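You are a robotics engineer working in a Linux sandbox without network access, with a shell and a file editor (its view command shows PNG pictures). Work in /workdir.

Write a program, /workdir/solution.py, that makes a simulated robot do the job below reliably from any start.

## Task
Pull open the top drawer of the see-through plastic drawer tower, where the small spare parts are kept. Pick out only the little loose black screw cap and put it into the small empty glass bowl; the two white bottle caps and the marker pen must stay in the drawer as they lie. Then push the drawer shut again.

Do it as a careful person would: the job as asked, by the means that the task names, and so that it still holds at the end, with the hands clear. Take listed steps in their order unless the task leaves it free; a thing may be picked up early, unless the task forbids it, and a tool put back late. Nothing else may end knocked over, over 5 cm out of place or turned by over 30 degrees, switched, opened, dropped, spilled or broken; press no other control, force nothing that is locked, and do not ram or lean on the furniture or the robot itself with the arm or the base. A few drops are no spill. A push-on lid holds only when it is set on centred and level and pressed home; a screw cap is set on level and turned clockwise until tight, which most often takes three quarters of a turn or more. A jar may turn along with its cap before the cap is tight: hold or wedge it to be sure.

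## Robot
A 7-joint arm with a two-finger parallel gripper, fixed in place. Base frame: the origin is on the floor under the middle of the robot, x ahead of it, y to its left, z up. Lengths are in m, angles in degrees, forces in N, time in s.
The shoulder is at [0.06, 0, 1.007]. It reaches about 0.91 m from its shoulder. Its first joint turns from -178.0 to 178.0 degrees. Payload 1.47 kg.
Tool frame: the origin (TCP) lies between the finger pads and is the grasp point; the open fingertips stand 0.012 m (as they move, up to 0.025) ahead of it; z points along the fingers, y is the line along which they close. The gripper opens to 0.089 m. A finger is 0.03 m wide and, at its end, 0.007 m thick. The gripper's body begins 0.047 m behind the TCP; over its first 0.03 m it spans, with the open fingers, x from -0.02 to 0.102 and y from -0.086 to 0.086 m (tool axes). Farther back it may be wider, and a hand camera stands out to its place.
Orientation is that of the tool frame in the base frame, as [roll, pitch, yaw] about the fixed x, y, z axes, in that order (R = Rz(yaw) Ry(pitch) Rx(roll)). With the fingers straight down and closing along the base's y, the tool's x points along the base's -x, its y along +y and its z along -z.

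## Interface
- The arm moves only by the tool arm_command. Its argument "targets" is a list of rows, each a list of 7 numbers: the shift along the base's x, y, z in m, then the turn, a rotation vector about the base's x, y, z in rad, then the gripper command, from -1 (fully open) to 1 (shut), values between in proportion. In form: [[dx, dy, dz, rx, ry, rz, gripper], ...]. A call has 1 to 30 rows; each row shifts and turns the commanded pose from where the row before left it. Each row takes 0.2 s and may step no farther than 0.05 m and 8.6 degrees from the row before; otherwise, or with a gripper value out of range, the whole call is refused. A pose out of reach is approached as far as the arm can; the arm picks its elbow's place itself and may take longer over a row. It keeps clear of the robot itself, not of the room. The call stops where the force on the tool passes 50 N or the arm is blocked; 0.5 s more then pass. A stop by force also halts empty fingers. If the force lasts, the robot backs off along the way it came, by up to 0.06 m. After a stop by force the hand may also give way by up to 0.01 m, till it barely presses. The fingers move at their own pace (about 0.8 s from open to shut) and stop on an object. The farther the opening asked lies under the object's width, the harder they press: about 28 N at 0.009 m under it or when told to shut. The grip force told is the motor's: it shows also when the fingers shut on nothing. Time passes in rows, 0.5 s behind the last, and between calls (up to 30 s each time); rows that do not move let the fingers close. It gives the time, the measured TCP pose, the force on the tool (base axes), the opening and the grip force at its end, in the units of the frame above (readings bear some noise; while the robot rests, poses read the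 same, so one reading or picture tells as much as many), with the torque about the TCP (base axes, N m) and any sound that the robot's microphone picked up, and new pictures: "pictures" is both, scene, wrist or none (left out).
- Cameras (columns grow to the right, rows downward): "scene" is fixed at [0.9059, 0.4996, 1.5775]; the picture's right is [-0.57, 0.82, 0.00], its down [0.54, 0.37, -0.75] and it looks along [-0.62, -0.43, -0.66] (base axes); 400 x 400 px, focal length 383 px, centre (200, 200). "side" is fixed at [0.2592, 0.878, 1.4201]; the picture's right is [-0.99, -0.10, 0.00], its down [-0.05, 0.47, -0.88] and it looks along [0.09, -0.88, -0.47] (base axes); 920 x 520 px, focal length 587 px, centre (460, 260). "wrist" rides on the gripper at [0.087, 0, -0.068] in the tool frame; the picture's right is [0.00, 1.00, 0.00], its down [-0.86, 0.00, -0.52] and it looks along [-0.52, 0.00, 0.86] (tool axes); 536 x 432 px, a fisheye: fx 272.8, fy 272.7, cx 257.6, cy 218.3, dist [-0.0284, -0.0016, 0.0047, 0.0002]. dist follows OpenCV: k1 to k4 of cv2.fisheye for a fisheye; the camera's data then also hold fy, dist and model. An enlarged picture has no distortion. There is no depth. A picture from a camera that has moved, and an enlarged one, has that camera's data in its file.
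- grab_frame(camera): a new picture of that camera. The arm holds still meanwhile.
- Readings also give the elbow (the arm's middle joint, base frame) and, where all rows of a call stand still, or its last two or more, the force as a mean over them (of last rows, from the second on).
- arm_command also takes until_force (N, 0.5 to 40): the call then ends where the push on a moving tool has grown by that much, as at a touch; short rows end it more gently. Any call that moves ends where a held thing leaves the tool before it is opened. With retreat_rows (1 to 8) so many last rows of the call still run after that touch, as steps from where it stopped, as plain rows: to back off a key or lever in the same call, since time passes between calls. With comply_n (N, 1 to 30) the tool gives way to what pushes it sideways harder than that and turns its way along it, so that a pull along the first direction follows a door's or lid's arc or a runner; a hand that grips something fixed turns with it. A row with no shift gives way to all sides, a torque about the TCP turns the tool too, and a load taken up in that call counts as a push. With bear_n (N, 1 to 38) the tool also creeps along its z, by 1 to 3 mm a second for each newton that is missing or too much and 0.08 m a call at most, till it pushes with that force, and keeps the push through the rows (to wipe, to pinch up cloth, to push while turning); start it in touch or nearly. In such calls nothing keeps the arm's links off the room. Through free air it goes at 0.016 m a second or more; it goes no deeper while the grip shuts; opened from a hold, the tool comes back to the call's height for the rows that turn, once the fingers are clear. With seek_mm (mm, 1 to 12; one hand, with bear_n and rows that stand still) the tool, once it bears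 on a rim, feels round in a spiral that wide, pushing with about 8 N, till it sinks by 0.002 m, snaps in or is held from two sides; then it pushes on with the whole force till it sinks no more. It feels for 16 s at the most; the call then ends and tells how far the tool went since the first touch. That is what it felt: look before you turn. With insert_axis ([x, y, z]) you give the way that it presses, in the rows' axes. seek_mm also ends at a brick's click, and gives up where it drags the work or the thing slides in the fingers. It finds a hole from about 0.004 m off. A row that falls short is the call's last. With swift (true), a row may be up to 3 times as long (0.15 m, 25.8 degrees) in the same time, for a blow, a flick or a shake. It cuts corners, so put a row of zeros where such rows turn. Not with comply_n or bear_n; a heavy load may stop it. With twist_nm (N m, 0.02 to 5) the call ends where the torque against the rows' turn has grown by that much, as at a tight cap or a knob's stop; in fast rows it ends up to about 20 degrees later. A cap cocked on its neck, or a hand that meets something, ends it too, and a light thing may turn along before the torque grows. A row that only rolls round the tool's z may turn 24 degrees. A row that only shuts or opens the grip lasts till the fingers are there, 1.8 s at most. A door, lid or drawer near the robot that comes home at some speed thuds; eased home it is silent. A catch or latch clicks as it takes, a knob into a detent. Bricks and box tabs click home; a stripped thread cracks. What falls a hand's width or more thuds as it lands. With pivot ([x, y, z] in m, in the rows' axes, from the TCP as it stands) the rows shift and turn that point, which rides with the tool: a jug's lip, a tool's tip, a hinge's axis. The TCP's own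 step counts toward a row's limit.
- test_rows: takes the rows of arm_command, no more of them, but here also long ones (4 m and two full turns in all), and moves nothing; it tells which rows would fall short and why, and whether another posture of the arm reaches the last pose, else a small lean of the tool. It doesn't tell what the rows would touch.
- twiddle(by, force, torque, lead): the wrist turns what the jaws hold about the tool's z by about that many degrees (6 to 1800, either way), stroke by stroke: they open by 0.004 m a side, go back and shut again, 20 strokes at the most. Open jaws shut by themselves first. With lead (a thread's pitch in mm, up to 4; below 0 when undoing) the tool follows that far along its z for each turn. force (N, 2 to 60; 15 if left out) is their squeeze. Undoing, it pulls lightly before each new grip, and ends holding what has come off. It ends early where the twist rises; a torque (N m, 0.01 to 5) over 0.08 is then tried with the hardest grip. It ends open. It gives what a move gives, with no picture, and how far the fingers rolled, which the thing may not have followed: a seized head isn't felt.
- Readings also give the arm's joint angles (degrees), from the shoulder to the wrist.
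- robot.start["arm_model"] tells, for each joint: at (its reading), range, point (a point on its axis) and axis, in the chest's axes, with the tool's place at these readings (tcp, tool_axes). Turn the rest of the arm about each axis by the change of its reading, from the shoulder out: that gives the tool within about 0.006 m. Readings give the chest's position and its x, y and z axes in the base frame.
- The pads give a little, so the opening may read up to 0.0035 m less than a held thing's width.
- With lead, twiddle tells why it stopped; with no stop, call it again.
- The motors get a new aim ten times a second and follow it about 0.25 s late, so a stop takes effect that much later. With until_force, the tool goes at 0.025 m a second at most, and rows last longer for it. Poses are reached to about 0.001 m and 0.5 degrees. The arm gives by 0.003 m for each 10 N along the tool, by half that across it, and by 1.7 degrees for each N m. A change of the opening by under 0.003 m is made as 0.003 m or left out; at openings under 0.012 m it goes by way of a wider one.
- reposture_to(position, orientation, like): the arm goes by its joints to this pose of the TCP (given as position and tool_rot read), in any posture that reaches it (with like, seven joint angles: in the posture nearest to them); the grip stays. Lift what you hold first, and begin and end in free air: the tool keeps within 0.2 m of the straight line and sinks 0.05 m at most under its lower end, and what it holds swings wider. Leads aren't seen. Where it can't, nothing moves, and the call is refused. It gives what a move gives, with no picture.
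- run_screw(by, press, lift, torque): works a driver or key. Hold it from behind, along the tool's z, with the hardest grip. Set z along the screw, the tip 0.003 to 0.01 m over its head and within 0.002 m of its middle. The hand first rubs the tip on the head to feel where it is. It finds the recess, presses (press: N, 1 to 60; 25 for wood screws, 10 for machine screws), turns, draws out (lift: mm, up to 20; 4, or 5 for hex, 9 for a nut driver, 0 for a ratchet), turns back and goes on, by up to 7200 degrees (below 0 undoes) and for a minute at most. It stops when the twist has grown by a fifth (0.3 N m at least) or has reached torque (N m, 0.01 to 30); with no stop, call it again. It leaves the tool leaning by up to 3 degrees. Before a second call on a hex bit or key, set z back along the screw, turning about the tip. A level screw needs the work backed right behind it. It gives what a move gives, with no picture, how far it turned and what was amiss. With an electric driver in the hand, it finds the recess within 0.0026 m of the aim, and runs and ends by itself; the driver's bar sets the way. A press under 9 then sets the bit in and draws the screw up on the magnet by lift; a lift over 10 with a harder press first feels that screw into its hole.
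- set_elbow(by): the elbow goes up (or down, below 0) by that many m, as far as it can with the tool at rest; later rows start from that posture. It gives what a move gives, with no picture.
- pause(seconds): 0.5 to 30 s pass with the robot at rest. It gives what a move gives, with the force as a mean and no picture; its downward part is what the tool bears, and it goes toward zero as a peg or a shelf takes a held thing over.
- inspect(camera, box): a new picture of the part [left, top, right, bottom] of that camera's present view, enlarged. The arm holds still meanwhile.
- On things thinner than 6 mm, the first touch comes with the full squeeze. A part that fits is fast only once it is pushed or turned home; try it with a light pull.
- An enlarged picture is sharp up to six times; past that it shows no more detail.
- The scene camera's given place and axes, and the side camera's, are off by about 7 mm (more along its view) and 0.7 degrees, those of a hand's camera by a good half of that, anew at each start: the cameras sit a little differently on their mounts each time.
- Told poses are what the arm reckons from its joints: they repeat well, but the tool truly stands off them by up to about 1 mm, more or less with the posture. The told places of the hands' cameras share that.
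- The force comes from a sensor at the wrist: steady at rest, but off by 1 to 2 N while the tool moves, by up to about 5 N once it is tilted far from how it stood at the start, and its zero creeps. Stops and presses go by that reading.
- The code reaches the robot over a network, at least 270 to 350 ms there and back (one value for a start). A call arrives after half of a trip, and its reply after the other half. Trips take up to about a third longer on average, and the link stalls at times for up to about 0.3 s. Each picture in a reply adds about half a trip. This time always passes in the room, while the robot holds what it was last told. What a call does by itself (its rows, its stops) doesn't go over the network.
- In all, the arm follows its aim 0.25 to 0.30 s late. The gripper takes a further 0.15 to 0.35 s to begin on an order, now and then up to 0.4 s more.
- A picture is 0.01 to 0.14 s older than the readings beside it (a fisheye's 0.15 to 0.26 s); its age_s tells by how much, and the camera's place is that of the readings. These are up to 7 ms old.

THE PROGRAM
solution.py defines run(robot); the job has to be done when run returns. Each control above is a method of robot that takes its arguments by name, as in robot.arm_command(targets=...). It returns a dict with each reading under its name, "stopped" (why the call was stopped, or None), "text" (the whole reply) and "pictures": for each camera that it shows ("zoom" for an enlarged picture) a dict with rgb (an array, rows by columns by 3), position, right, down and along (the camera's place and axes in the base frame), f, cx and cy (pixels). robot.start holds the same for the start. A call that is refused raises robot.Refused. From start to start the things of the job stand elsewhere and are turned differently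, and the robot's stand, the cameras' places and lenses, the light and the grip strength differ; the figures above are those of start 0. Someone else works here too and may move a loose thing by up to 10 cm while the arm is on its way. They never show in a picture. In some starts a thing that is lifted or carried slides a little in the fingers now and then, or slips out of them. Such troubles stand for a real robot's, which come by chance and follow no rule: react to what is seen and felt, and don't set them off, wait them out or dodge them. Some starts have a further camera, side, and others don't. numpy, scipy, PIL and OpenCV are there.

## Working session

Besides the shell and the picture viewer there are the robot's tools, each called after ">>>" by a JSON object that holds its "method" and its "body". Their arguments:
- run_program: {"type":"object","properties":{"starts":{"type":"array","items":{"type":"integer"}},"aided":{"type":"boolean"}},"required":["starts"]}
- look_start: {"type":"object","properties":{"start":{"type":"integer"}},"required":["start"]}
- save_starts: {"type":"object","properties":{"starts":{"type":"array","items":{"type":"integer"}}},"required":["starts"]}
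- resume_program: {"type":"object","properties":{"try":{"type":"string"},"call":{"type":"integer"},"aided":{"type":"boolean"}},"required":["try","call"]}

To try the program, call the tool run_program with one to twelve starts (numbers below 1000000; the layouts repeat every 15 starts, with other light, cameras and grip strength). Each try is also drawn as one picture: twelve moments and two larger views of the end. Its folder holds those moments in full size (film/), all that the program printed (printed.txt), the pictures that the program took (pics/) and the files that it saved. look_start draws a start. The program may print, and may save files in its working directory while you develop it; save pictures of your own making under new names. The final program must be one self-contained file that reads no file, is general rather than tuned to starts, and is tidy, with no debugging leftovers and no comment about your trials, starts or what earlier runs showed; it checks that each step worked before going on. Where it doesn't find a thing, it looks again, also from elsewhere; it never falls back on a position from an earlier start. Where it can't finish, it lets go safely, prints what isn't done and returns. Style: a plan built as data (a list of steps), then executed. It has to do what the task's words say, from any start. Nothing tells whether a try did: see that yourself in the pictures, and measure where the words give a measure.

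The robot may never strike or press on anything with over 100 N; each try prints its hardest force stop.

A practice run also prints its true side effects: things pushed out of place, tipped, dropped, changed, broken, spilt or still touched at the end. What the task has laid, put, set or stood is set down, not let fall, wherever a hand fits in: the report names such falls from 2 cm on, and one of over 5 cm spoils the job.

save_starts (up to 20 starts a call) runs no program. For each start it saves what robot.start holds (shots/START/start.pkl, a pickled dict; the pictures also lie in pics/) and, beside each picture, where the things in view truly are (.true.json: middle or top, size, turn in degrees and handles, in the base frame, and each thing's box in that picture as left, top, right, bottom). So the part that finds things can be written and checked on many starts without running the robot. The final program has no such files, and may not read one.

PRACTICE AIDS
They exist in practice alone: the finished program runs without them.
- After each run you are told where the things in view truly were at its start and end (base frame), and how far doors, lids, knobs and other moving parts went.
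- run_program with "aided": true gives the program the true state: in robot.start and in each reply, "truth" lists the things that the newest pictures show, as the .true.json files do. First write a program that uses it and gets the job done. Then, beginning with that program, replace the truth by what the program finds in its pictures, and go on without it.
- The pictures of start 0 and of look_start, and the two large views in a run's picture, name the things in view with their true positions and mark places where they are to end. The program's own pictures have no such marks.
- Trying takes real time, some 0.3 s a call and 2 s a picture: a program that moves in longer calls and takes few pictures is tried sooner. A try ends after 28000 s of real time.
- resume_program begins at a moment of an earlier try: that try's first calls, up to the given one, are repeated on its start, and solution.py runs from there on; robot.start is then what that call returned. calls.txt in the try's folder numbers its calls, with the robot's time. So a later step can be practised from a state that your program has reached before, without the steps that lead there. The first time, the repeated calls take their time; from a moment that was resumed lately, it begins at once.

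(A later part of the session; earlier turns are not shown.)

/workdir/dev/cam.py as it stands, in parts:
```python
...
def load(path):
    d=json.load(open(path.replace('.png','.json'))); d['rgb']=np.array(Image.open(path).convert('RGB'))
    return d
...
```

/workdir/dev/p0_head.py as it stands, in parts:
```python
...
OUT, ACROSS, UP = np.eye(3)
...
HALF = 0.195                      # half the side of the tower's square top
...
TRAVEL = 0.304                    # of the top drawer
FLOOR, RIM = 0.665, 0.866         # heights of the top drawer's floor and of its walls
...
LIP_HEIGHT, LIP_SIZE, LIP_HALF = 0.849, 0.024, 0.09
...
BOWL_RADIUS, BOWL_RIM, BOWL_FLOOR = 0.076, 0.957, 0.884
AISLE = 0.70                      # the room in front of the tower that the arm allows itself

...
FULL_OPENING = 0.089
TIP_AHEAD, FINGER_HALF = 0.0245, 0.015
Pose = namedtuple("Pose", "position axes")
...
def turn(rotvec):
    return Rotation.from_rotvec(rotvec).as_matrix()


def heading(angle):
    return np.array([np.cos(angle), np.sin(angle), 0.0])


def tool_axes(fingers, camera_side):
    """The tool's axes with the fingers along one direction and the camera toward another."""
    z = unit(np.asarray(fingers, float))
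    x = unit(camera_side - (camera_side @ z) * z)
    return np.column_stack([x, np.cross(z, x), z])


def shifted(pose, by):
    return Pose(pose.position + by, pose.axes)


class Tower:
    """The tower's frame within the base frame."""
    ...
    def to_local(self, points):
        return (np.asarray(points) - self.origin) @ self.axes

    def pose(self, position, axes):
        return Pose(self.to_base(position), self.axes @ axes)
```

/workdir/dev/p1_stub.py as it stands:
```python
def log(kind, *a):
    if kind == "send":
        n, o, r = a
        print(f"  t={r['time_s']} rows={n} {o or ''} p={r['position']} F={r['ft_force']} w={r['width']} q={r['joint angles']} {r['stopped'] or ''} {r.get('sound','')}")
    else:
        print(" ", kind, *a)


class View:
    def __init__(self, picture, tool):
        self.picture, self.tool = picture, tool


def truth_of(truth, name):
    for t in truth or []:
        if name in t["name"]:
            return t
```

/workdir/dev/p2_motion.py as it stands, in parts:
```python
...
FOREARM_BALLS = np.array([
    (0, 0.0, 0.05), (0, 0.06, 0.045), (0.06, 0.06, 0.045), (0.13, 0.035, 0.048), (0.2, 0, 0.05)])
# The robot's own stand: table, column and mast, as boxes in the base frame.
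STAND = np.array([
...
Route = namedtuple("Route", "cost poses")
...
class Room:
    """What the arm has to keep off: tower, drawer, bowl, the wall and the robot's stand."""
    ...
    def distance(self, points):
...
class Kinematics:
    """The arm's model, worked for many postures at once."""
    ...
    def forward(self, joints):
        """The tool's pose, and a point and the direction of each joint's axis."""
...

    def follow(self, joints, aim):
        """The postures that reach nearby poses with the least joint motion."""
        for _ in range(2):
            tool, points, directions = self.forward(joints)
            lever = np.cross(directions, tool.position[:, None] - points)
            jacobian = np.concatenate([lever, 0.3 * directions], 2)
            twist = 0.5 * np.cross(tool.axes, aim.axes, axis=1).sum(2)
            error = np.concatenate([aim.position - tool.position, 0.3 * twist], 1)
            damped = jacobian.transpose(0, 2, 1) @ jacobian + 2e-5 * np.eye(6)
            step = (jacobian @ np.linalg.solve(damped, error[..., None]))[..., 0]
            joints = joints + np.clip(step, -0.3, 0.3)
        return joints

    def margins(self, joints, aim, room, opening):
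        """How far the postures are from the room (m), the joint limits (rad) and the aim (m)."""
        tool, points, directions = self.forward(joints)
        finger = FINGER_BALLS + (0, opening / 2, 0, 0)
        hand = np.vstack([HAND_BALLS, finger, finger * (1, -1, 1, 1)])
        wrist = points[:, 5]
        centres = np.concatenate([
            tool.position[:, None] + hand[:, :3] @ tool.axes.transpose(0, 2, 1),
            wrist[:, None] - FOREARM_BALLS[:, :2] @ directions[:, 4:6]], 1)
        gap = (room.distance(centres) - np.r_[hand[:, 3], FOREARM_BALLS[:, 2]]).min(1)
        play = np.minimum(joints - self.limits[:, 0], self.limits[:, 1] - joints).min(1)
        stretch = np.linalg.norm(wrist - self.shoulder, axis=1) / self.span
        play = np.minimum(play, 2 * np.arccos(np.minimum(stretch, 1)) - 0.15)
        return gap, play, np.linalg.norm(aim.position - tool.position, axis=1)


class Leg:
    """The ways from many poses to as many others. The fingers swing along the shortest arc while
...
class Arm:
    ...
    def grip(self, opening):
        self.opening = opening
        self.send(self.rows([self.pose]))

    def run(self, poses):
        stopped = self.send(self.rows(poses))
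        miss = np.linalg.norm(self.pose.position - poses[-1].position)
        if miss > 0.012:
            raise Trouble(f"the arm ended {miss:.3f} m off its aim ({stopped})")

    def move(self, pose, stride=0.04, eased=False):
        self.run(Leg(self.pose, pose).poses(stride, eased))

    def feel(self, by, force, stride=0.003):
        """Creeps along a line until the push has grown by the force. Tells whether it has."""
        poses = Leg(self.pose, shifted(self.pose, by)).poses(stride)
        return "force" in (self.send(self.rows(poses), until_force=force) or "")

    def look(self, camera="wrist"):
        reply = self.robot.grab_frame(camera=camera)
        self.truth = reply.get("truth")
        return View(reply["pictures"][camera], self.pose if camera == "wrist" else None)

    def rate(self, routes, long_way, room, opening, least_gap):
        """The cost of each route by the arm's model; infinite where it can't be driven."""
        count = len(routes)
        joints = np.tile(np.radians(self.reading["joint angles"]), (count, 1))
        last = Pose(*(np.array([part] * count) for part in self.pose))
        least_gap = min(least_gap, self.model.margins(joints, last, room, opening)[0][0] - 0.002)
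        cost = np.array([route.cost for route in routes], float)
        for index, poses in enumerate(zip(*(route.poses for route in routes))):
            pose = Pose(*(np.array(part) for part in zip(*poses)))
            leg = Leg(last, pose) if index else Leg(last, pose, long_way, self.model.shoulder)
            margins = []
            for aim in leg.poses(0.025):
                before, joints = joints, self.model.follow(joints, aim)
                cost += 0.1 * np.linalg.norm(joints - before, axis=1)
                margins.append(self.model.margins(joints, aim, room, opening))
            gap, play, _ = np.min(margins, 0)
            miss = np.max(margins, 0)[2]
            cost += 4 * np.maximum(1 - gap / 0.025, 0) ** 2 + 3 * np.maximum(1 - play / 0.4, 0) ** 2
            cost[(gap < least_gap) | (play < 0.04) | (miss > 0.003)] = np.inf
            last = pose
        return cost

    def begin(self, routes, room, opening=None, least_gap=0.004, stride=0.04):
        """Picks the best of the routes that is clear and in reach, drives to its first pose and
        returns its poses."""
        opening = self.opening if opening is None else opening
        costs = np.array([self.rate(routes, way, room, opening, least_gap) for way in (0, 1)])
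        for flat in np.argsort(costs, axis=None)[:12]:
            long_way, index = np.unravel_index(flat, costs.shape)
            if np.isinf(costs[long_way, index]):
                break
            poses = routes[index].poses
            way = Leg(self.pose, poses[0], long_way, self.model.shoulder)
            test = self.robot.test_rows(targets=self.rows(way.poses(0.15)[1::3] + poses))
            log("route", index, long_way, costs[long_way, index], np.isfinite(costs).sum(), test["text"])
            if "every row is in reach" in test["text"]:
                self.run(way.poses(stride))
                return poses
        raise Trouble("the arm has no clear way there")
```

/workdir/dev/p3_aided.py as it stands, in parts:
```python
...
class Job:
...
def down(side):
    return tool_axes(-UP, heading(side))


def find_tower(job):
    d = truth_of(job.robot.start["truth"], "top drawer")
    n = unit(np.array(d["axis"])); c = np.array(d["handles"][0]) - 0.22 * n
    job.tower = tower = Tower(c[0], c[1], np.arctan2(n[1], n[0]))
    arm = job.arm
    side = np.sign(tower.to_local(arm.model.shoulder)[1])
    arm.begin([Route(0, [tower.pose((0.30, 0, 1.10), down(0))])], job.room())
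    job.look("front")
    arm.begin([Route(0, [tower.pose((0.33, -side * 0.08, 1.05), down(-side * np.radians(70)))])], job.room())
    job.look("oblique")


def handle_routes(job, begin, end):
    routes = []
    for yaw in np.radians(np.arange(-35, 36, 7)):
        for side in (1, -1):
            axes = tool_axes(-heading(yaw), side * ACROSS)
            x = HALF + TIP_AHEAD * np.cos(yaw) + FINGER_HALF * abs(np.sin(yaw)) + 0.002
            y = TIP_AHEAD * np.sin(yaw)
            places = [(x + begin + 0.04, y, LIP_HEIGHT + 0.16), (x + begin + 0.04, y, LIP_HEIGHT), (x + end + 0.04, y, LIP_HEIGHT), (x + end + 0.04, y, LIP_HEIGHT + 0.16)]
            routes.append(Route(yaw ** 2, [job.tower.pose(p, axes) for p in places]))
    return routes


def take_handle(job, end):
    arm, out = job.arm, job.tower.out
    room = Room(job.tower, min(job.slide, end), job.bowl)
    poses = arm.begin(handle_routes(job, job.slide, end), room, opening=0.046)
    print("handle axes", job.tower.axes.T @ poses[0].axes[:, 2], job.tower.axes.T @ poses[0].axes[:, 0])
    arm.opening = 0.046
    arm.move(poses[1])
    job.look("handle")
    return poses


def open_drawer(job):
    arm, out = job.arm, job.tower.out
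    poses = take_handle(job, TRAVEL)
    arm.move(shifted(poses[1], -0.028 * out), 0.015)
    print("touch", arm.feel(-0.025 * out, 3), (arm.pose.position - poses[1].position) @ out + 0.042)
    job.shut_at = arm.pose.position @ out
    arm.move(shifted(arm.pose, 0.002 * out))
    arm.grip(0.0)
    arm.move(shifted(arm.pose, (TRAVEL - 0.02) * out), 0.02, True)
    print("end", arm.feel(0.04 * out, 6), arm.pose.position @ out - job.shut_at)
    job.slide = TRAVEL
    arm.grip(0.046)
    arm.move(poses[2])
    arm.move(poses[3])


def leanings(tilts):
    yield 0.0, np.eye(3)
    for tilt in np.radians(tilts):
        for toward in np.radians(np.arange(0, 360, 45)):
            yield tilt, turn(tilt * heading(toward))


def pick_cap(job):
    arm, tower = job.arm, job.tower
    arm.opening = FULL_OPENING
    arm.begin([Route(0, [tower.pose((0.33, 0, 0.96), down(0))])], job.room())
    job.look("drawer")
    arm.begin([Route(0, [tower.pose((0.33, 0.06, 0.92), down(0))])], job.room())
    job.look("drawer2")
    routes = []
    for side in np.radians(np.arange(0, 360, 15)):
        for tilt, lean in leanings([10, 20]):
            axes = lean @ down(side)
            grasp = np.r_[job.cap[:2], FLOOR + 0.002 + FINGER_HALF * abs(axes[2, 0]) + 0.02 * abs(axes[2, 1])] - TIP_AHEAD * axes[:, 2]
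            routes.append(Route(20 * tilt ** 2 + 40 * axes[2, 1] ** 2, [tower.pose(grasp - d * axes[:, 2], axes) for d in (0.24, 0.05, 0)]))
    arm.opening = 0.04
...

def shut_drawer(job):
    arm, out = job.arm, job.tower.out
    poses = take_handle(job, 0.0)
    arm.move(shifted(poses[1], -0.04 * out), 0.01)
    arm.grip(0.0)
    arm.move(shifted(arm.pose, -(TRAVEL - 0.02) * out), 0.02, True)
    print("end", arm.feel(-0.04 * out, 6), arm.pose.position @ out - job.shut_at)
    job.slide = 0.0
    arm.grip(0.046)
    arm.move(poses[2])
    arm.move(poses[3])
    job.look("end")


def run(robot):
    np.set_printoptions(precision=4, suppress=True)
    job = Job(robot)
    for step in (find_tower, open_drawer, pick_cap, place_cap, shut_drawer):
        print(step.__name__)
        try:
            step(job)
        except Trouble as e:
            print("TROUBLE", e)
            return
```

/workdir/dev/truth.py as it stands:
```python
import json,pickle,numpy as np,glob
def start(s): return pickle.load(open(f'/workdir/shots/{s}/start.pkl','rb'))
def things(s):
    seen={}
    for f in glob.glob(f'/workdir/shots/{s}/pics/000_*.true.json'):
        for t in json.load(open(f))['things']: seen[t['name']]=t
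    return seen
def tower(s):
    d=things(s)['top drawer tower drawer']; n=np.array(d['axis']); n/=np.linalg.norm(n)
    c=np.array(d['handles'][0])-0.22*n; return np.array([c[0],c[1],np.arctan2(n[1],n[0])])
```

```bash
cd /workdir; python3 - <<'EOF'
import re
s=open('dev/p2_motion.py').read()
s=s.replace('''            wrist[:, None] - FOREARM_BALLS[:, :2] @ directions[:, 4:6]], 1)
        gap = (room.distance(centres) - np.r_[hand[:, 3], FOREARM_BALLS[:, 2]]).min(1)''','''            wrist[:, None] - FOREARM_BALLS[:, :2] @ directions[:, 4:6],
            points[:, 3:4] - ELBOW_BALLS[:, :1] @ directions[:, 3:4]], 1)
        radii = np.r_[hand[:, -1], FOREARM_BALLS[:, -1], ELBOW_BALLS[:, -1]]
        gap = (room.distance(centres) - radii).min(1)''')
s=s.replace('''# The robot's own stand''','''# Balls of the elbow: aside along its axis, radius.
ELBOW_BALLS = np.array([(0, 0.065), (0.07, 0.065)])
# The robot's own stand''')
open('dev/p2_motion.py','w').write(s)
s=open('dev/p0_head.py').read()
s=s.replace('AISLE = 0.70 ','AISLE = 0.58 ')
open('dev/p0_head.py','w').write(s)
s=open('dev/p1_stub.py').read()
s=s.replace('''        print(f"  t=''','''        out(f"  t=''').replace('''        print(" ", kind, *a)''','''        out(" ", kind, *a)''')
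s='''def out(*a):
    with open("log.txt", "a") as f:
        print(*a, file=f)


'''+s
open('dev/p1_stub.py','w').write(s)
s=open('dev/p3_aided.py').read()
a=s.index('    arm.begin([Route(0, [tower.pose((0.30, 0, 1.10)'); b=s.index('def handle_routes')
s=s[:a]+'''    arm.begin([Route(3 * a + 5 * (1.08 - z), [tower.pose(0.34 * heading(side * a) + z * UP, down(side * a))])
               for a in (0.2, 0.5, 0.8) for z in (1.08, 1.03)], job.room())
    job.look("front")
    arm.begin([Route(5 * y, [tower.pose((0.33, side * y, 1.03), down(-side * 1.1))]) for y in (-0.08, 0, 0.08, 0.16)], job.room())
    job.look("oblique")


'''+s[b:]
a=s.index('def open_drawer'); b=s.index('def leanings')
s=s[:a]+'''def open_drawer(job):
    arm, o, tower = job.arm, job.tower.out, job.tower
    poses = take_handle(job, 0.12)
    arm.move(shifted(poses[1], -0.028 * o), 0.015)
    out("touch", arm.feel(-0.025 * o, 3), (arm.pose.position - poses[1].position) @ o + 0.042)
    arm.move(shifted(arm.pose, 0.002 * o))
    arm.grip(0.0)
    arm.move(shifted(arm.pose, 0.12 * o), 0.02, True)
    job.slide = 0.12
    arm.grip(0.046)
    arm.move(poses[2])
    arm.move(poses[3])
    routes = []
    for side in np.radians(np.arange(0, 360, 30)):
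        for y in (-0.06, 0, 0.06):
            axes = down(side)
            x = HALF - 0.003 - FINGER_HALF * abs(axes[0, 0]) - 0.01 * abs(axes[0, 1]) - 0.012
            routes.append(Route(5 * abs(y) + abs(np.sin(2 * side)), [tower.pose(p, axes) for p in [(x + 0.12, y, RIM + 0.12), (x + 0.12, y, RIM)]]))
    arm.opening = 0.0
    poses = arm.begin(routes, job.room())
    out("hook axes", tower.axes.T @ poses[0].axes[:, 0], tower.to_local(poses[1].position))
    arm.move(poses[1], 0.025, True)
    out("wall", arm.feel(0.025 * o, 2), (arm.pose.position - poses[1].position) @ o)
    arm.move(shifted(poses[1], (0.012 + TRAVEL - 0.12 - 0.015) * o), 0.02, True)
    out("end", arm.feel(0.035 * o, 6), (arm.pose.position - poses[1].position) @ o - 0.012 + 0.12)
    job.slide = TRAVEL
    arm.move(shifted(arm.pose, -0.012 * o))
    arm.move(shifted(arm.pose, 0.09 * UP))


'''+s[b:]
a=s.index('def shut_drawer'); b=s.index('def run(robot)')
s=s[:a]+'''def shut_drawer(job):
    arm, o, tower = job.arm, job.tower.out, job.tower
    corners = np.array([(x, y, TIP_AHEAD) for x in (-FINGER_HALF, FINGER_HALF) for y in (-0.007, 0.007)])
    routes = []
    for tilt in np.radians([35, 50]):
        for yaw in np.radians([-30, 0, 30]):
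            for roll in np.radians([-90, 0, 90]):
                axes = tool_axes(-np.sin(tilt) * heading(yaw) - np.cos(tilt) * UP, -UP) @ turn(roll * UP)
                tips = corners @ axes.T
                tip = tips[tips[:, 0] < tips[:, 0].min() + 0.002].mean(0)
                shut = np.array([HALF + LIP_SIZE + 0.003, 0, LIP_HEIGHT]) - tip
                places = [shut + (job.slide + 0.02, 0, 0.13), shut + (job.slide + 0.02, 0, 0), shut + (0.02, 0, 0), shut + (0.06, 0, 0.13)]
                routes.append(Route(abs(yaw), [tower.pose(p, axes) for p in places]))
    arm.opening = 0.0
    poses = arm.begin(routes, Room(tower, 0.0, job.bowl))
    out("push axes", tower.axes.T @ poses[0].axes[:, 2], tower.axes.T @ poses[0].axes[:, 0])
    arm.move(poses[1], 0.03, True)
    job.look("push")
    out("lip", arm.feel(-0.035 * o, 2), (poses[1].position - arm.pose.position) @ o - 0.02)
    arm.move(shifted(poses[2], -0.005 * o), 0.02, True)
    out("end", arm.feel(-0.035 * o, 6), (arm.pose.position - poses[2].position) @ o + 0.02)
    job.slide = 0.0
    arm.move(poses[2])
    arm.move(poses[3])
    arm.opening = FULL_OPENING
    side = np.sign(tower.to_local(arm.model.shoulder)[1])
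    arm.begin([Route(3 * a + 5 * (1.08 - z), [tower.pose(0.34 * heading(side * a) + z * UP, down(side * a))])
               for a in (0.2, 0.5, 0.8) for z in (1.08, 1.03)], job.room())
    job.look("end")


'''+s[b:]
s=s.replace('print(','out(').replace('out("TROUBLE"','print("TROUBLE"')
s=s.replace('''    arm, out = job.arm, job.tower.out
    room =''','''    arm = job.arm
    room =''')
s=s.replace('''    arm.begin([Route(0, [tower.pose((0.33, 0, 0.96), down(0))])], job.room())
    job.look("drawer")
    arm.begin([Route(0, [tower.pose((0.33, 0.06, 0.92), down(0))])], job.room())''','''    side = np.sign(tower.to_local(arm.model.shoulder)[1])
    arm.begin([Route(0, [tower.pose((0.33, -0.03 * side, 0.95), down(0))])], job.room())
    job.look("drawer")
    arm.begin([Route(0, [tower.pose((0.33, 0.04 * side, 0.95), down(0))])], job.room())''')
open('dev/p3_aided.py','w').write(s)
EOF
cat dev/p0_head.py dev/p1_stub.py dev/p2_motion.py dev/p3_aided.py > solution.py
cat > /tmp/t.py <<'EOF'
import sys; sys.path.insert(0,'dev'); sys.path.insert(0,'.')
import truth, solution as S, numpy as np
k=S.Kinematics(truth.start(1))
q=np.radians([[105.9,44.2,20.4,98,-57.7,125.1,-112.5],[103.2, 32.3, 24.7, 99.8, -60.5, 131.8, -123.0],[106.9, 51.1, 18.7, 95.7, -57.2, 122.3, -109.1]])
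print(k.margins(q,k.forward(q)[0],S.Room(),0.04))
EOF
python3 /tmp/t.py
```

```text
(array([-0.01837023, -0.00618344, -0.01405757]), array([0.92327917, 0.80634211, 0.97214839]), array([0., 0., 0.]))
```

>>> {"method": "run_program", "body": {"starts": [1,5,6], "aided": true}}

```text
start 1: the program ran to its end; ended at 120 s after 69 calls; force stops 0; side effects: none; picture: runs/007_start1/film.png
truly, at the start (base frame, m): top drawer tower drawer middle [0.595, 0.4, 0.729], slid to 0.0 (shut 0.0, open 0.304); vial cap middle [0.546, 0.4, 0.672], turned 180.0 degrees; small glass bowl middle [0.616, 0.465, 0.92], turned -57.0 degrees
truly, at the end (base frame, m): top drawer tower drawer middle [0.595, 0.4, 0.729], slid to -0.0 (shut 0.0, open 0.304); vial cap middle [0.617, 0.467, 0.891], turned 71.0 degrees; small glass bowl middle [0.616, 0.465, 0.92], turned -57.0 degrees
truly, parts that move: top drawer tower drawer slides from 0 (shut) to 304 (open) mm: 0 at the start, 0 to 304.2 on the way, -0 at the end; red dye lid turns from 0 (shut) to 165 (open) degrees: -0 at the start, -0 to -0 on the way, -0 at the end; yellow dye lid turns from 0 (shut) to 165 (open) degrees: -0 at the start, -0 to -0 on the way, -0 at the end; second drawer tower drawer slides from 0 (shut) to 304 (open) mm: 0 at the start, 0 to 0 on the way, 0 at the end

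start 5: the program ran to its end; ended at 127 s after 69 calls; force stops 0; side effects: none; picture: runs/007_start5/film.png
truly, at the start (base frame, m): top drawer tower drawer middle [0.145, -0.774, 0.729], slid to 0.0 (shut 0.0, open 0.304); small glass bowl middle [0.222, -0.738, 0.92], turned -98.0 degrees
truly, at the end (base frame, m): top drawer tower drawer middle [0.145, -0.774, 0.729], slid to -0.0 (shut 0.0, open 0.304); small glass bowl middle [0.18, -0.698, 0.92], turned -99.0 degrees
truly, parts that move: top drawer tower drawer slides from 0 (shut) to 304 (open) mm: 0 at the start, 0 to 304.2 on the way, -0 at the end; red dye lid turns from 0 (shut) to 165 (open) degrees: -0 at the start, -0 to -0 on the way, -0 at the end; second drawer tower drawer slides from 0 (shut) to 304 (open) mm: 0 at the start, 0 to 0 on the way, 0 at the end; yellow dye lid turns from 0 (shut) to 165 (open) degrees: -0 at the start, -0 to -0 on the way, -0 at the end

start 6: the program ran to its end; ended at 8 s after 6 calls; force stops 0; side effects: none; picture: runs/007_start6/film.png
truly, at the start (base frame, m): top drawer tower drawer middle [0.633, 0.216, 0.729], slid to 0.0 (shut 0.0, open 0.304); small glass bowl middle [0.54, 0.224, 0.92], turned -120.0 degrees
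truly, at the end (base frame, m): top drawer tower drawer middle [0.633, 0.216, 0.729], slid to 0.0 (shut 0.0, open 0.304); small glass bowl middle [0.54, 0.224, 0.92], turned -120.0 degrees
truly, parts that move: top drawer tower drawer slides from 0 (shut) to 304 (open) mm: 0 at the start, 0 to 0 on the way, 0 at the end
TROUBLE the arm has no clear way there
```

```bash
cd /workdir; grep -v '^  t=' runs/007_start5/log.txt | cut -c1-120; cat runs/007_start6/log.txt | cut -c1-150; grep -n -i 'thud\|sound\|click' runs/007_start*/log.txt | cut -c1-200
cat > /tmp/t.py <<'EOF'
import sys; sys.path.insert(0,'dev'); sys.path.insert(0,'.')
import truth, solution as S, numpy as np, pickle
np.set_printoptions(precision=3,suppress=True,linewidth=200)
class R: start=truth.start(6)
job=S.Job(R); job.tower=S.Tower(*truth.tower(6)); arm=job.arm
v=pickle.load(open('runs/007_start6/views.pkl','rb'))[-1]
q=np.radians([v['q']]); job.bowl=job.tower.to_local([0.54,0.224,0.92])
tool,_,_=arm.model.forward(q)
routes=S.handle_routes(job,0,0.12); room=job.room()
N=len(routes); joints=np.tile(q,(N,1)); last=S.Pose(np.tile(tool.position,(N,1)),np.tile(tool.axes,(N,1,1)))
for index, poses in enumerate(zip(*(route.poses for route in routes))):
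    pose = S.Pose(*(np.array(part) for part in zip(*poses)))
    leg = S.Leg(last, pose) if index else S.Leg(last, pose, 0, arm.model.shoulder)
    m=[]
    for aim in leg.poses(0.025):
        joints=arm.model.follow(joints,aim); m.append(arm.model.margins(joints,aim,room,0.046))
    print(index); print(np.min(m,0)[:2,10:]); print(np.max(m,0)[2,10:]); last=pose
    print(np.degrees(joints[[15,21]]))
EOF
python3 /tmp/t.py
```

```text
find_tower
  route 0 1 0.9512065266175598 6 every row is in reach
look front bowl [ 0.0906 -0.029   0.92  ] cap None
  route 1 0 0.13803818058173625 3 every row is in reach
look oblique bowl [ 0.0906 -0.029   0.92  ] cap None
open_drawer
  route 9 0 0.47277835964282733 16 every row is in reach
handle axes [-0.9925  0.1219  0.    ] [-0.1219 -0.9925  0.    ]
look handle bowl [0.0892 0.029  0.92  ] cap [-0.0367 -0.0007  0.672 ]
touch True 0.0010466101553887192
  route 1 0 1.9703715868845741 18 every row is in reach
hook axes [ 1. -0.  0.] [0.285 0.    0.866]
wall True 0.013135299321113566
end True 0.3055487478545652
pick_cap
  route 0 0 0.051760267501080114 1 every row is in reach
look drawer bowl [0.0892 0.029  0.92  ] cap [ 0.2681 -0.      0.672 ]
  route 0 0 0.059060468292295665 1 every row is in reach
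look drawer2 bowl [0.0892 0.029  0.92  ] cap [ 0.2681 -0.      0.672 ]
  route 357 0 0.9308774690359407 122 every row is in reach
cap axes [ 0.  0. -1.] [ 0.7071 -0.7071  0.    ]
look hover bowl [0.0892 0.029  0.92  ] cap [ 0.2681 -0.      0.672 ]
moved [0. 0. 0.]
look low bowl [0.0892 0.029  0.92  ] cap [ 0.2681 -0.      0.672 ]
floor True -0.0020000000000000018
look lifted bowl [0.0892 0.029  0.92  ] cap [0.2674 0.0007 0.722 ]
place_cap
  route 379 0 1.9679894594949023 91 every row is in reach
bowl axes [-0.1228 -0.1228 -0.9848] [-0.6964 -0.6964  0.1736]
look bowl bowl [0.0892 0.029  0.92  ] cap [0.0899 0.0297 1.006 ]
moved [0. 0. 0.]
bowl floor True -0.01023251261380309
look placed bowl [0.0892 0.029  0.92  ] cap [0.0885 0.0297 0.891 ]
shut_drawer
  route 8 0 0.8906096085435841 5 every row is in reach
push axes [-0.4967 -0.2868 -0.8192] [ 0.5   -0.866 -0.   ]
look push bowl [0.0892 0.029  0.92  ] cap [0.0885 0.0297 0.891 ]
lip True 0.001901831025645371
end True -0.0016749042233861894
  route 0 0 0.8066632353918461 6 every row is in reach
look end bowl [0.0892 0.029  0.92  ] cap [0.0885 0.0297 0.891 ]
find_tower
  route 0 0 1.2934537615791908 6 every row is in reach
  t=3.3 rows=11  p=[0.356, 0.396, 1.0794] F=[0.0, 0.0, 0.2] w=0.0888 q=[162.0, -14.6, -99.2, 93.9, -14.6, 84.3, -82.1]  
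look front bowl [0.0814 0.0594 0.92  ] cap None
  route 2 0 1.042719269480198 1 every row is in reach
  t=7.0 rows=10  p=[0.3507, 0.3851, 1.0304] F=[0.6, 0.1, 0.3] w=0.0888 q=[155.4, -2.8, -100.9, 105.8, -3.0, 73.5, -16.7]  
look oblique bowl [0.0814 0.0594 0.92  ] cap None
open_drawer
0
[[ 0.092  0.092  0.092  0.092  0.092  0.092  0.092  0.092 -0.096 -0.085 -0.093 -0.098]
 [-0.853 -0.937 -0.784 -0.861 -0.71  -0.775 -0.627 -0.669  0.234  0.341  0.137  0.32 ]]
[0. 0. 0. 0. 0. 0. 0. 0. 0. 0. 0. 0.]
[[ 219.392  -36.53  -138.019  103.158  -96.26   117.641   43.853]
 [ 142.078   79.927  -90.532  131.723  -24.013   21.642   17.271]]
1
[[ 0.019  0.019  0.02   0.02   0.021  0.021  0.021  0.021 -0.069 -0.056 -0.087 -0.053]
 [-0.909 -0.981 -0.859 -0.925 -0.811 -0.863 -0.758 -0.791 -0.031  0.662 -0.086  0.446]]
[0. 0. 0. 0. 0. 0. 0. 0. 0. 0. 0. 0.]
[[ 224.472  -56.612 -144.096   97.604  -99.656  118.663   57.881]
 [ 138.268   92.456  -72.779  126.198  -17.508   23.665   32.103]]
2
[[ 0.046  0.046  0.046  0.046  0.047  0.047  0.047  0.047 -0.072 -0.024 -0.083 -0.049]
 [-1.24  -1.284 -1.157 -1.203 -1.091 -1.13  -1.029 -1.053 -0.088  0.688 -0.089  0.468]]
[0. 0. 0. 0. 0. 0. 0. 0. 0. 0. 0. 0.]
[[ 239.74   -66.751 -142.69    78.01   -98.263  126.824   52.236]
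 [ 141.776   88.188  -70.954  111.453  -15.305   43.147   27.435]]
3
[[ 0.093  0.093  0.093  0.093  0.097  0.097  0.106  0.106 -0.067 -0.064 -0.073 -0.067]
 [-1.225 -1.272 -1.145 -1.192 -1.079 -1.118 -1.014 -1.04  -0.052  0.617 -0.053  0.493]]
[0. 0. 0. 0. 0. 0. 0. 0. 0. 0. 0. 0.]
[[ 236.485  -48.513 -138.824   84.252  -97.12   129.01    39.535]
 [ 146.758   76.267  -85.848  116.94   -21.496   42.175   14.684]]
```

```bash
cd /workdir; python3 - <<'EOF'
s=open('dev/p2_motion.py').read()
s=s.replace('''    def follow(self, joints, aim):
        """The postures that reach nearby poses with the least joint motion."""''','''    def follow(self, joints, aim, locked=()):
        """The postures that reach nearby poses with the least motion of the free joints."""''')
s=s.replace('''            twist = 0.5 * np.cross''','''            jacobian[:, list(locked)] = 0
            twist = 0.5 * np.cross''')
s=s.replace('''    def rate(self, routes''','''    def untwist(self, room):
        """Takes the twist out of the upper arm with the tool in place, which frees the shoulder."""
        joints = np.radians([self.reading["joint angles"]])
        if abs(joints[0, 2]) < np.radians(35):
            return
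        position, orientation = self.reading["position"], self.reading["tool_rot"]
        aim = self.model.forward(joints)[0]
        stages = int(np.ceil(abs(joints[0, 2]) / np.radians(30)))
        for twists in np.linspace(joints[0, 2], 0, 6 * stages + 1)[1:].reshape(stages, 6):
            for twist in twists:
                joints[0, 2] = twist
                joints = self.model.follow(joints, aim, locked=[2])
                gap, play, miss = self.model.margins(joints, aim, room, self.opening)
                if gap[0] < 0.02 or play[0] < 0.04 or miss[0] > 0.003:
                    return
            try:
                self.reading = self.robot.reposture_to(
                    position=position, orientation=orientation, like=np.degrees(joints[0]).tolist())
                log("send", 0, "untwist", self.reading)
            except self.robot.Refused:
                return

    def rate(self, routes''')
s=s.replace('''        costs = np.array([self.rate''','''        self.untwist(room)
        costs = np.array([self.rate''')
open('dev/p2_motion.py','w').write(s)
EOF
cat dev/p0_head.py dev/p1_stub.py dev/p2_motion.py dev/p3_aided.py > solution.py
```

```text
(no output)
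```

>>> {"method": "run_program", "body": {"starts": [6,8,9,10,11,12,13,14], "aided": true}}

```text
start 6: the program ran to its end; ended at 12 s after 8 calls; force stops 0; side effects: none; picture: runs/008_start6/film.png
truly, at the start (base frame, m): top drawer tower drawer middle [0.633, 0.216, 0.729], slid to 0.0 (shut 0.0, open 0.304); small glass bowl middle [0.54, 0.224, 0.92], turned -120.0 degrees
truly, at the end (base frame, m): top drawer tower drawer middle [0.633, 0.216, 0.729], slid to 0.0 (shut 0.0, open 0.304); small glass bowl middle [0.54, 0.224, 0.92], turned -120.0 degrees
truly, parts that move: top drawer tower drawer slides from 0 (shut) to 304 (open) mm: 0 at the start, 0 to 0 on the way, 0 at the end
TROUBLE the arm has no clear way there

start 8: the program ran to its end; ended at 129 s after 74 calls; force stops 0; side effects: none; picture: runs/008_start8/film.png
truly, at the start (base frame, m): top drawer tower drawer middle [0.4, -0.595, 0.729], slid to 0.0 (shut 0.0, open 0.304); small glass bowl middle [0.479, -0.644, 0.92], turned 139.0 degrees
truly, at the end (base frame, m): top drawer tower drawer middle [0.4, -0.595, 0.729], slid to -0.0 (shut 0.0, open 0.304); vial cap middle [0.48, -0.646, 0.891], turned 5.0 degrees; small glass bowl middle [0.475, -0.64, 0.92], turned 139.0 degrees
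truly, parts that move: top drawer tower drawer slides from 0 (shut) to 304 (open) mm: 0 at the start, 0 to 304.2 on the way, -0 at the end; second drawer tower drawer slides from 0 (shut) to 304 (open) mm: 0 at the start, 0 to 0 on the way, 0 at the end; red dye lid turns from 0 (shut) to 165 (open) degrees: -0 at the start, -0 to -0 on the way, -0 at the end; yellow dye lid turns from 0 (shut) to 165 (open) degrees: -0 at the start, -0 to -0 on the way, -0 at the end

start 9: the program ran to its end; ended at 124 s after 70 calls; force stops 0; side effects: none; picture: runs/008_start9/film.png
truly, at the start (base frame, m): top drawer tower drawer middle [0.633, -0.138, 0.729], slid to 0.0 (shut 0.0, open 0.304); vial cap middle [0.602, -0.175, 0.672], turned 135.0 degrees; small glass bowl middle [0.692, -0.054, 0.92], turned 22.0 degrees
truly, at the end (base frame, m): top drawer tower drawer middle [0.633, -0.138, 0.729], slid to -0.0 (shut 0.0, open 0.304); vial cap middle [0.692, -0.053, 0.891], turned 105.0 degrees; small glass bowl middle [0.692, -0.054, 0.92], turned 22.0 degrees
truly, parts that move: top drawer tower drawer slides from 0 (shut) to 304 (open) mm: 0 at the start, 0 to 302.8 on the way, -0 at the end; red dye lid turns from 0 (shut) to 165 (open) degrees: -0 at the start, -0 to -0 on the way, -0 at the end; second drawer tower drawer slides from 0 (shut) to 304 (open) mm: 0 at the start, 0 to 0 on the way, 0 at the end; yellow dye lid turns from 0 (shut) to 165 (open) degrees: -0 at the start, -0 to -0 on the way, -0 at the end

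start 10: the program ran to its end; ended at 124 s after 71 calls; force stops 0; side effects: none; picture: runs/008_start10/film.png
truly, at the start (base frame, m): top drawer tower drawer middle [0.739, -0.173, 0.729], slid to 0.0 (shut 0.0, open 0.304); vial cap middle [0.791, -0.127, 0.672], turned 135.0 degrees; small glass bowl middle [0.767, -0.032, 0.92], turned 67.0 degrees
truly, at the end (base frame, m): top drawer tower drawer middle [0.739, -0.173, 0.729], slid to -0.0 (shut 0.0, open 0.304); vial cap middle [0.765, -0.032, 0.891], turned 0.0 degrees; small glass bowl middle [0.767, -0.032, 0.92], turned 67.0 degrees
truly, parts that move: top drawer tower drawer slides from 0 (shut) to 304 (open) mm: 0 at the start, 0 to 304.2 on the way, -0 at the end; red dye lid turns from 0 (shut) to 165 (open) degrees: -0 at the start, -0 to -0 on the way, -0 at the end; yellow dye lid turns from 0 (shut) to 165 (open) degrees: -0 at the start, -0 to -0 on the way, -0 at the end; second drawer tower drawer slides from 0 (shut) to 304 (open) mm: 0 at the start, 0 to 0 on the way, 0 at the end

start 11: the program ran to its end; ended at 113 s after 69 calls; force stops 0; side effects: none; picture: runs/008_start11/film.png
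truly, at the start (base frame, m): top drawer tower drawer middle [0.703, -0.138, 0.729], slid to 0.0 (shut 0.0, open 0.304); small glass bowl middle [0.659, -0.212, 0.92], turned 109.0 degrees
truly, at the end (base frame, m): top drawer tower drawer middle [0.703, -0.138, 0.729], slid to -0.0 (shut 0.0, open 0.304); small glass bowl middle [0.659, -0.212, 0.92], turned 110.0 degrees
truly, parts that move: top drawer tower drawer slides from 0 (shut) to 304 (open) mm: 0 at the start, 0 to 304.2 on the way, -0 at the end; second drawer tower drawer slides from 0 (shut) to 304 (open) mm: 0 at the start, 0 to 0 on the way, 0 at the end; red dye lid turns from 0 (shut) to 165 (open) degrees: -0 at the start, -0 to -0 on the way, -0 at the end; yellow dye lid turns from 0 (shut) to 165 (open) degrees: -0 at the start, -0 to -0 on the way, -0 at the end

start 12: the program ran to its end; ended at 124 s after 72 calls; force stops 0; side effects: none; picture: runs/008_start12/film.png
truly, at the start (base frame, m): top drawer tower drawer middle [0.216, 0.491, 0.729], slid to 0.0 (shut 0.0, open 0.304); small glass bowl middle [0.09, 0.498, 0.92], turned -87.0 degrees
truly, at the end (base frame, m): top drawer tower drawer middle [0.216, 0.491, 0.729], slid to -0.0 (shut 0.0, open 0.304); vial cap middle [0.09, 0.499, 0.891], turned 16.0 degrees; small glass bowl middle [0.09, 0.498, 0.92], turned -87.0 degrees; red dye lid middle [0.287, 0.363, 0.682], turned to -0.0 degrees (shut 0.0, open 165.0)
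truly, parts that move: top drawer tower drawer slides from 0 (shut) to 304 (open) mm: 0 at the start, 0 to 304.2 on the way, -0 at the end; red dye lid turns from 0 (shut) to 165 (open) degrees: -0 at the start, -0 to -0 on the way, -0 at the end; yellow dye lid turns from 0 (shut) to 165 (open) degrees: -0 at the start, -0 to -0 on the way, -0 at the end; second drawer tower drawer slides from 0 (shut) to 304 (open) mm: 0 at the start, 0 to 0 on the way, 0 at the end

start 13: the program ran to its end; ended at 125 s after 70 calls; force stops 0; side effects: none; picture: runs/008_start13/film.png
truly, at the start (base frame, m): top drawer tower drawer middle [0.55, 0.545, 0.729], slid to 0.0 (shut 0.0, open 0.304); small glass bowl middle [0.448, 0.623, 0.92], turned -71.0 degrees
truly, at the end (base frame, m): top drawer tower drawer middle [0.55, 0.545, 0.729], slid to -0.0 (shut 0.0, open 0.304); small glass bowl middle [0.449, 0.623, 0.92], turned -71.0 degrees
truly, parts that move: top drawer tower drawer slides from 0 (shut) to 304 (open) mm: 0 at the start, 0 to 304.2 on the way, -0 at the end; second drawer tower drawer slides from 0 (shut) to 304 (open) mm: 0 at the start, 0 to 0 on the way, 0 at the end; red dye lid turns from 0 (shut) to 165 (open) degrees: -0 at the start, -0 to -0 on the way, -0 at the end; yellow dye lid turns from 0 (shut) to 165 (open) degrees: -0 at the start, -0 to -0 on the way, -0 at the end

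start 14: the program ran to its end; ended at 116 s after 71 calls; force stops 0; side effects: none; picture: runs/008_start14/film.png
truly, at the start (base frame, m): top drawer tower drawer middle [0.703, -0.138, 0.729], slid to 0.0 (shut 0.0, open 0.304); small glass bowl middle [0.699, -0.211, 0.92], turned 82.0 degrees
truly, at the end (base frame, m): top drawer tower drawer middle [0.703, -0.138, 0.729], slid to -0.0 (shut 0.0, open 0.304); vial cap middle [0.698, -0.21, 0.891], turned 135.0 degrees; small glass bowl middle [0.699, -0.211, 0.92], turned 82.0 degrees
truly, parts that move: top drawer tower drawer slides from 0 (shut) to 304 (open) mm: 0 at the start, 0 to 304.2 on the way, -0 at the end; red dye lid turns from 0 (shut) to 165 (open) degrees: -0 at the start, -0 to -0 on the way, -0 at the end; second drawer tower drawer slides from 0 (shut) to 304 (open) mm: 0 at the start, 0 to 0 on the way, 0 at the end; yellow dye lid turns from 0 (shut) to 165 (open) degrees: -0 at the start, -0 to -0 on the way, -0 at the end
```

```bash
cd /workdir; cat runs/008_start6/log.txt | cut -c1-150; for s in 8 9; do echo == $s; grep -v '^  t=' runs/008_start$s/log.txt | grep -v route| cut -c1-120; done; grep -A3 -B2 'bowl floor' runs/008_start8/log.txt | cut -c1-150;  grep -B3 '^end' runs/008_start9/log.txt | cut -c1-150; python3 - <<'EOF'
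import pickle,glob,sys,numpy as np
sys.path.insert(0,'dev'); import truth, solution as S
np.set_printoptions(precision=3,suppress=True,linewidth=200)
for d in ['005_start0','007_start1','006_start2','006_start3','006_start4','007_start5','006_start7']+[f'008_start{i}' for i in range(8,15)]:
    V=pickle.load(open(f'runs/{d}/views.pkl','rb')); T=S.Tower(*truth.tower(int(d.split('start')[1])))
    v=[v for v in V if v['name']=='drawer'][0]
    print(d,[(t['name'][:6],T.to_local(t['centre'])[:2]) for t in v['truth'] if t['name'] in('vial cap','bottle cap','marker pen')].__repr__().replace('array',''))
print([t for t in v['truth'] if t['name'] in('bottle cap','marker pen','red dye lid')])
EOF
```

```text
find_tower
  t=1.5 rows=0 untwist p=[0.4833, 0.0434, 1.1784] F=[0.7, -0.3, -0.3] w=0.0888 q=[131.8, -65.6, -44.9, 82.3, -63.5, 133.7, -125.3]  
  t=2.6 rows=0 untwist p=[0.4835, 0.0433, 1.1786] F=[0.1, 0.0, 0.0] w=0.0888 q=[129.5, -63.1, -47.4, 82.3, -60.9, 131.3, -126.6]  
  route 2 0 1.626617298519215 6 every row is in reach
  t=6.4 rows=9  p=[0.3135, 0.3045, 1.0799] F=[0.0, -0.2, -0.1] w=0.0888 q=[146.2, -57.6, -56.1, 110.7, -46.4, 104.3, -70.8]  
look front bowl [0.0814 0.0594 0.92  ] cap None
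  route 2 0 0.5799585290750362 2 every row is in reach
  t=11.3 rows=12  p=[0.3496, 0.3856, 1.0296] F=[-0.1, 0.0, 0.1] w=0.0888 q=[154.6, -33.8, -82.3, 103.6, -33.6, 83.2, 6.4]  
look oblique bowl [0.0814 0.0594 0.92  ] cap None
open_drawer
== 8
find_tower
look front bowl [-0.039 -0.079  0.92 ] cap None
look oblique bowl [-0.039 -0.079  0.92 ] cap None
open_drawer
handle axes [-0.9703  0.2419  0.    ] [0.2419 0.9703 0.    ]
look handle bowl [-0.039 -0.079  0.92 ] cap [-0.026 -0.     0.672]
touch True 0.0011989262722430158
hook axes [1. 0. 0.] [0.285 0.    0.866]
wall True 0.01319999999999999
end True 0.3054
pick_cap
look drawer bowl [-0.039 -0.079  0.92 ] cap [0.278 0.    0.672]
look drawer2 bowl [-0.039 -0.079  0.92 ] cap [0.278 0.    0.672]
cap axes [ 0.  0. -1.] [ 0.7071 -0.7071  0.    ]
look hover bowl [-0.039 -0.079  0.92 ] cap [0.278 0.    0.672]
moved [0. 0. 0.]
look low bowl [-0.039 -0.079  0.92 ] cap [0.278 0.    0.672]
floor True -0.0021999999999999797
look lifted bowl [-0.039 -0.079  0.92 ] cap [ 0.279 -0.001  0.722]
place_cap
bowl axes [-0.321 -0.321 -0.891] [-0.63  -0.63   0.454]
look bowl bowl [-0.039 -0.079  0.92 ] cap [-0.04  -0.08   1.004]
moved [0. 0. 0.]
bowl floor True -0.00843951733870818
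look placed bowl [-0.035 -0.075  0.92 ] cap [-0.041 -0.08   0.891]
shut_drawer
push axes [-0.4967  0.2868 -0.8192] [ 0.7094 -0.4096 -0.5736]
look push bowl [-0.035 -0.075  0.92 ] cap [-0.041 -0.08   0.891]
lip True 0.0015110254386011442
end True -0.0018110254386011389
look end bowl [-0.035 -0.075  0.92 ] cap [-0.041 -0.08   0.891]
== 9
find_tower
look front bowl [ 0.027  -0.1011  0.92  ] cap [0.005  0.0481 0.672 ]
look oblique bowl [ 0.027  -0.1011  0.92  ] cap [0.005  0.0481 0.672 ]
open_drawer
handle axes [-0.9703  0.2419  0.    ] [0.2419 0.9703 0.    ]
look handle bowl [ 0.027  -0.1011  0.92  ] cap [0.005  0.0481 0.672 ]
touch True 0.00063948543134517
hook axes [1. 0. 0.] [0.285 0.    0.866]
wall True 0.012145349827452313
end True 0.3030031634422935
pick_cap
look drawer bowl [ 0.027  -0.1011  0.92  ] cap [0.3077 0.0481 0.672 ]
look drawer2 bowl [ 0.027  -0.1011  0.92  ] cap [0.3077 0.0481 0.672 ]
cap axes [ 0.  0. -1.] [ 0.9659 -0.2588  0.    ]
look hover bowl [ 0.027  -0.1011  0.92  ] cap [0.3077 0.0481 0.672 ]
moved [0. 0. 0.]
look low bowl [ 0.027  -0.1011  0.92  ] cap [0.3077 0.0481 0.672 ]
floor True -0.0020999999999999908
look lifted bowl [ 0.027  -0.1011  0.92  ] cap [0.3084 0.0488 0.721 ]
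place_cap
bowl axes [ 0.  0. -1.] [ 0.7071 -0.7071  0.    ]
look bowl bowl [ 0.027  -0.1011  0.92  ] cap [ 0.027  -0.1025  1.001 ]
moved [0. 0. 0.]
bowl floor True -0.009499999999999953
look placed bowl [ 0.027  -0.1011  0.92  ] cap [ 0.0277 -0.1018  0.891 ]
shut_drawer
push axes [-0.4967  0.2868 -0.8192] [ 0.5    0.866 -0.   ]
look push bowl [ 0.027  -0.1011  0.92  ] cap [ 0.0277 -0.1018  0.891 ]
lip True 0.004871679506628937
end True -0.0030184071076406506
look end bowl [ 0.027  -0.1011  0.92  ] cap [ 0.0277 -0.1018  0.891 ]
  t=95.3 rows=5  p=[0.4711, -0.6365, 0.9255] F=[0.4, 0.6, 0.1] w=0.0177 q=[-50.3, 43.2, -11.9, 72.2, 21.4, 39.9, -25.8]  
  t=97.5 rows=11 {'until_force': 2} p=[0.4713, -0.6361, 0.9162] F=[-0.1, 0.4, 0.5] w=0.0177 q=[-50.3, 43.7, -11.7, 72.7, 21.6, 39.0, -26.0] stopped in
bowl floor True -0.00843951733870818
  t=98.6 rows=1  p=[0.4714, -0.6363, 0.9174] F=[0.2, 0.2, 0.2] w=0.0177 q=[-50.3, 43.7, -11.8, 72.7, 21.6, 39.1, -26.0]  
  t=100.0 rows=1  p=[0.4716, -0.6366, 0.9182] F=[1.2, -0.4, 0.9] w=0.0268 q=[-50.3, 43.7, -11.8, 72.6, 21.5, 39.1, -26.0]  
  t=102.3 rows=6  p=[0.4703, -0.6356, 1.0236] F=[0.5, -0.1, 0.6] w=0.0296 q=[-50.9, 40.6, -13.5, 60.4, 19.0, 54.4, -21.4]  
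wall True 0.012145349827452313
  t=49.4 rows=12  p=[0.3106, 0.1847, 0.8661] F=[2.5, -1.2, 0.1] w=0.0 q=[42.6, -22.5, -6.4, 156.8, -3.5, 45.7, -95.9]  
  t=51.7 rows=12 {'until_force': 6} p=[0.3002, 0.1949, 0.8659] F=[0.1, -0.1, 0.2] w=0.0 q=[43.7, -22.8, -4.8, 157.2, -2.7, 45.7, -93.7] stopped in row
end True 0.3030031634422935
--
lip True 0.004871679506628937
  t=114.5 rows=18  p=[0.4524, 0.0388, 0.8645] F=[-1.1, 2.5, -0.7] w=0.0 q=[39.2, -1.0, -17.3, 140.0, -44.3, 55.0, -142.5]  
  t=117.1 rows=12 {'until_force': 6} p=[0.4652, 0.0256, 0.8646] F=[-2.8, 2.2, 0.0] w=0.0 q=[37.6, 0.3, -18.5, 138.7, -44.9, 53.6, -144.7] stopped in r
end True -0.0030184071076406506
005_start0 [('vial c', ([0.349, 0.   ])), ('bottle', ([ 0.369, -0.07 ])), ('bottle', ([ 0.429, -0.04 ])), ('marker', ([0.349, 0.12 ]))]
007_start1 [('vial c', ([0.363, 0.   ])), ('marker', ([0.363, 0.12 ]))]
006_start2 [('vial c', ([0.31 , 0.038])), ('marker', ([0.31 , 0.158]))]
006_start3 [('vial c', ([ 0.31 , -0.049])), ('marker', ([0.31 , 0.071])), ('bottle', ([ 0.329, -0.119]))]
006_start4 [('vial c', ([0.25, 0.  ])), ('bottle', ([ 0.269, -0.07 ])), ('marker', ([0.25, 0.12]))]
007_start5 [('vial c', ([ 0.268, -0.   ])), ('bottle', ([ 0.286, -0.071])), ('marker', ([0.267, 0.12 ]))]
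006_start7 [('vial c', ([ 0.31 , -0.049])), ('marker', ([0.31 , 0.071])), ('bottle', ([ 0.389, -0.088])), ('bottle', ([ 0.329, -0.119]))]
008_start8 [('vial c', ([0.278, 0.   ])), ('marker', ([0.278, 0.12 ]))]
008_start9 [('vial c', ([0.308, 0.048])), ('marker', ([0.308, 0.168]))]
008_start10 [('vial c', ([ 0.311, -0.069])), ('marker', ([0.31, 0.05])), ('bottle', ([ 0.329, -0.14 ]))]
008_start11 [('vial c', ([0.252, 0.001])), ('bottle', ([ 0.272, -0.07 ])), ('marker', ([0.253, 0.12 ]))]
008_start12 [('vial c', ([0.377, 0.   ])), ('marker', ([0.377, 0.12 ])), ('bottle', ([ 0.396, -0.07 ])), ('bottle', ([ 0.456, -0.04 ]))]
008_start13 [('vial c', ([ 0.261, -0.   ])), ('marker', ([0.261, 0.12 ])), ('bottle', ([ 0.28, -0.07]))]
008_start14 [('vial c', ([ 0.31 , -0.073])), ('marker', ([0.31 , 0.047])), ('bottle', ([ 0.329, -0.143]))]
[{'name': 'red dye lid', 'centre': [0.516, 0.21, 0.682], 'handles': [[0.525, 0.22, 0.683]], 'moves': 'turns', 'axis': [0.71, -0.71, 0.0], 'pivot': [0.507, 0.201, 0.679], 'now': -0.0, 'shut_open': [0.0, 165.0]}, {'name': 'marker pen', 'centre': [0.458, 0.041, 0.674], 'size': [0.135, 0.02, 0.018], 'yaw': 135.0, 'tilt': 0, 'foot_top_z': [0.665, 0.683]}, {'name': 'bottle cap', 'centre': [0.579, 0.189, 0.672], 'size': [0.023, 0.023, 0.014], 'yaw': 135.0, 'tilt': 0, 'foot_top_z': [0.665, 0.679]}]
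```

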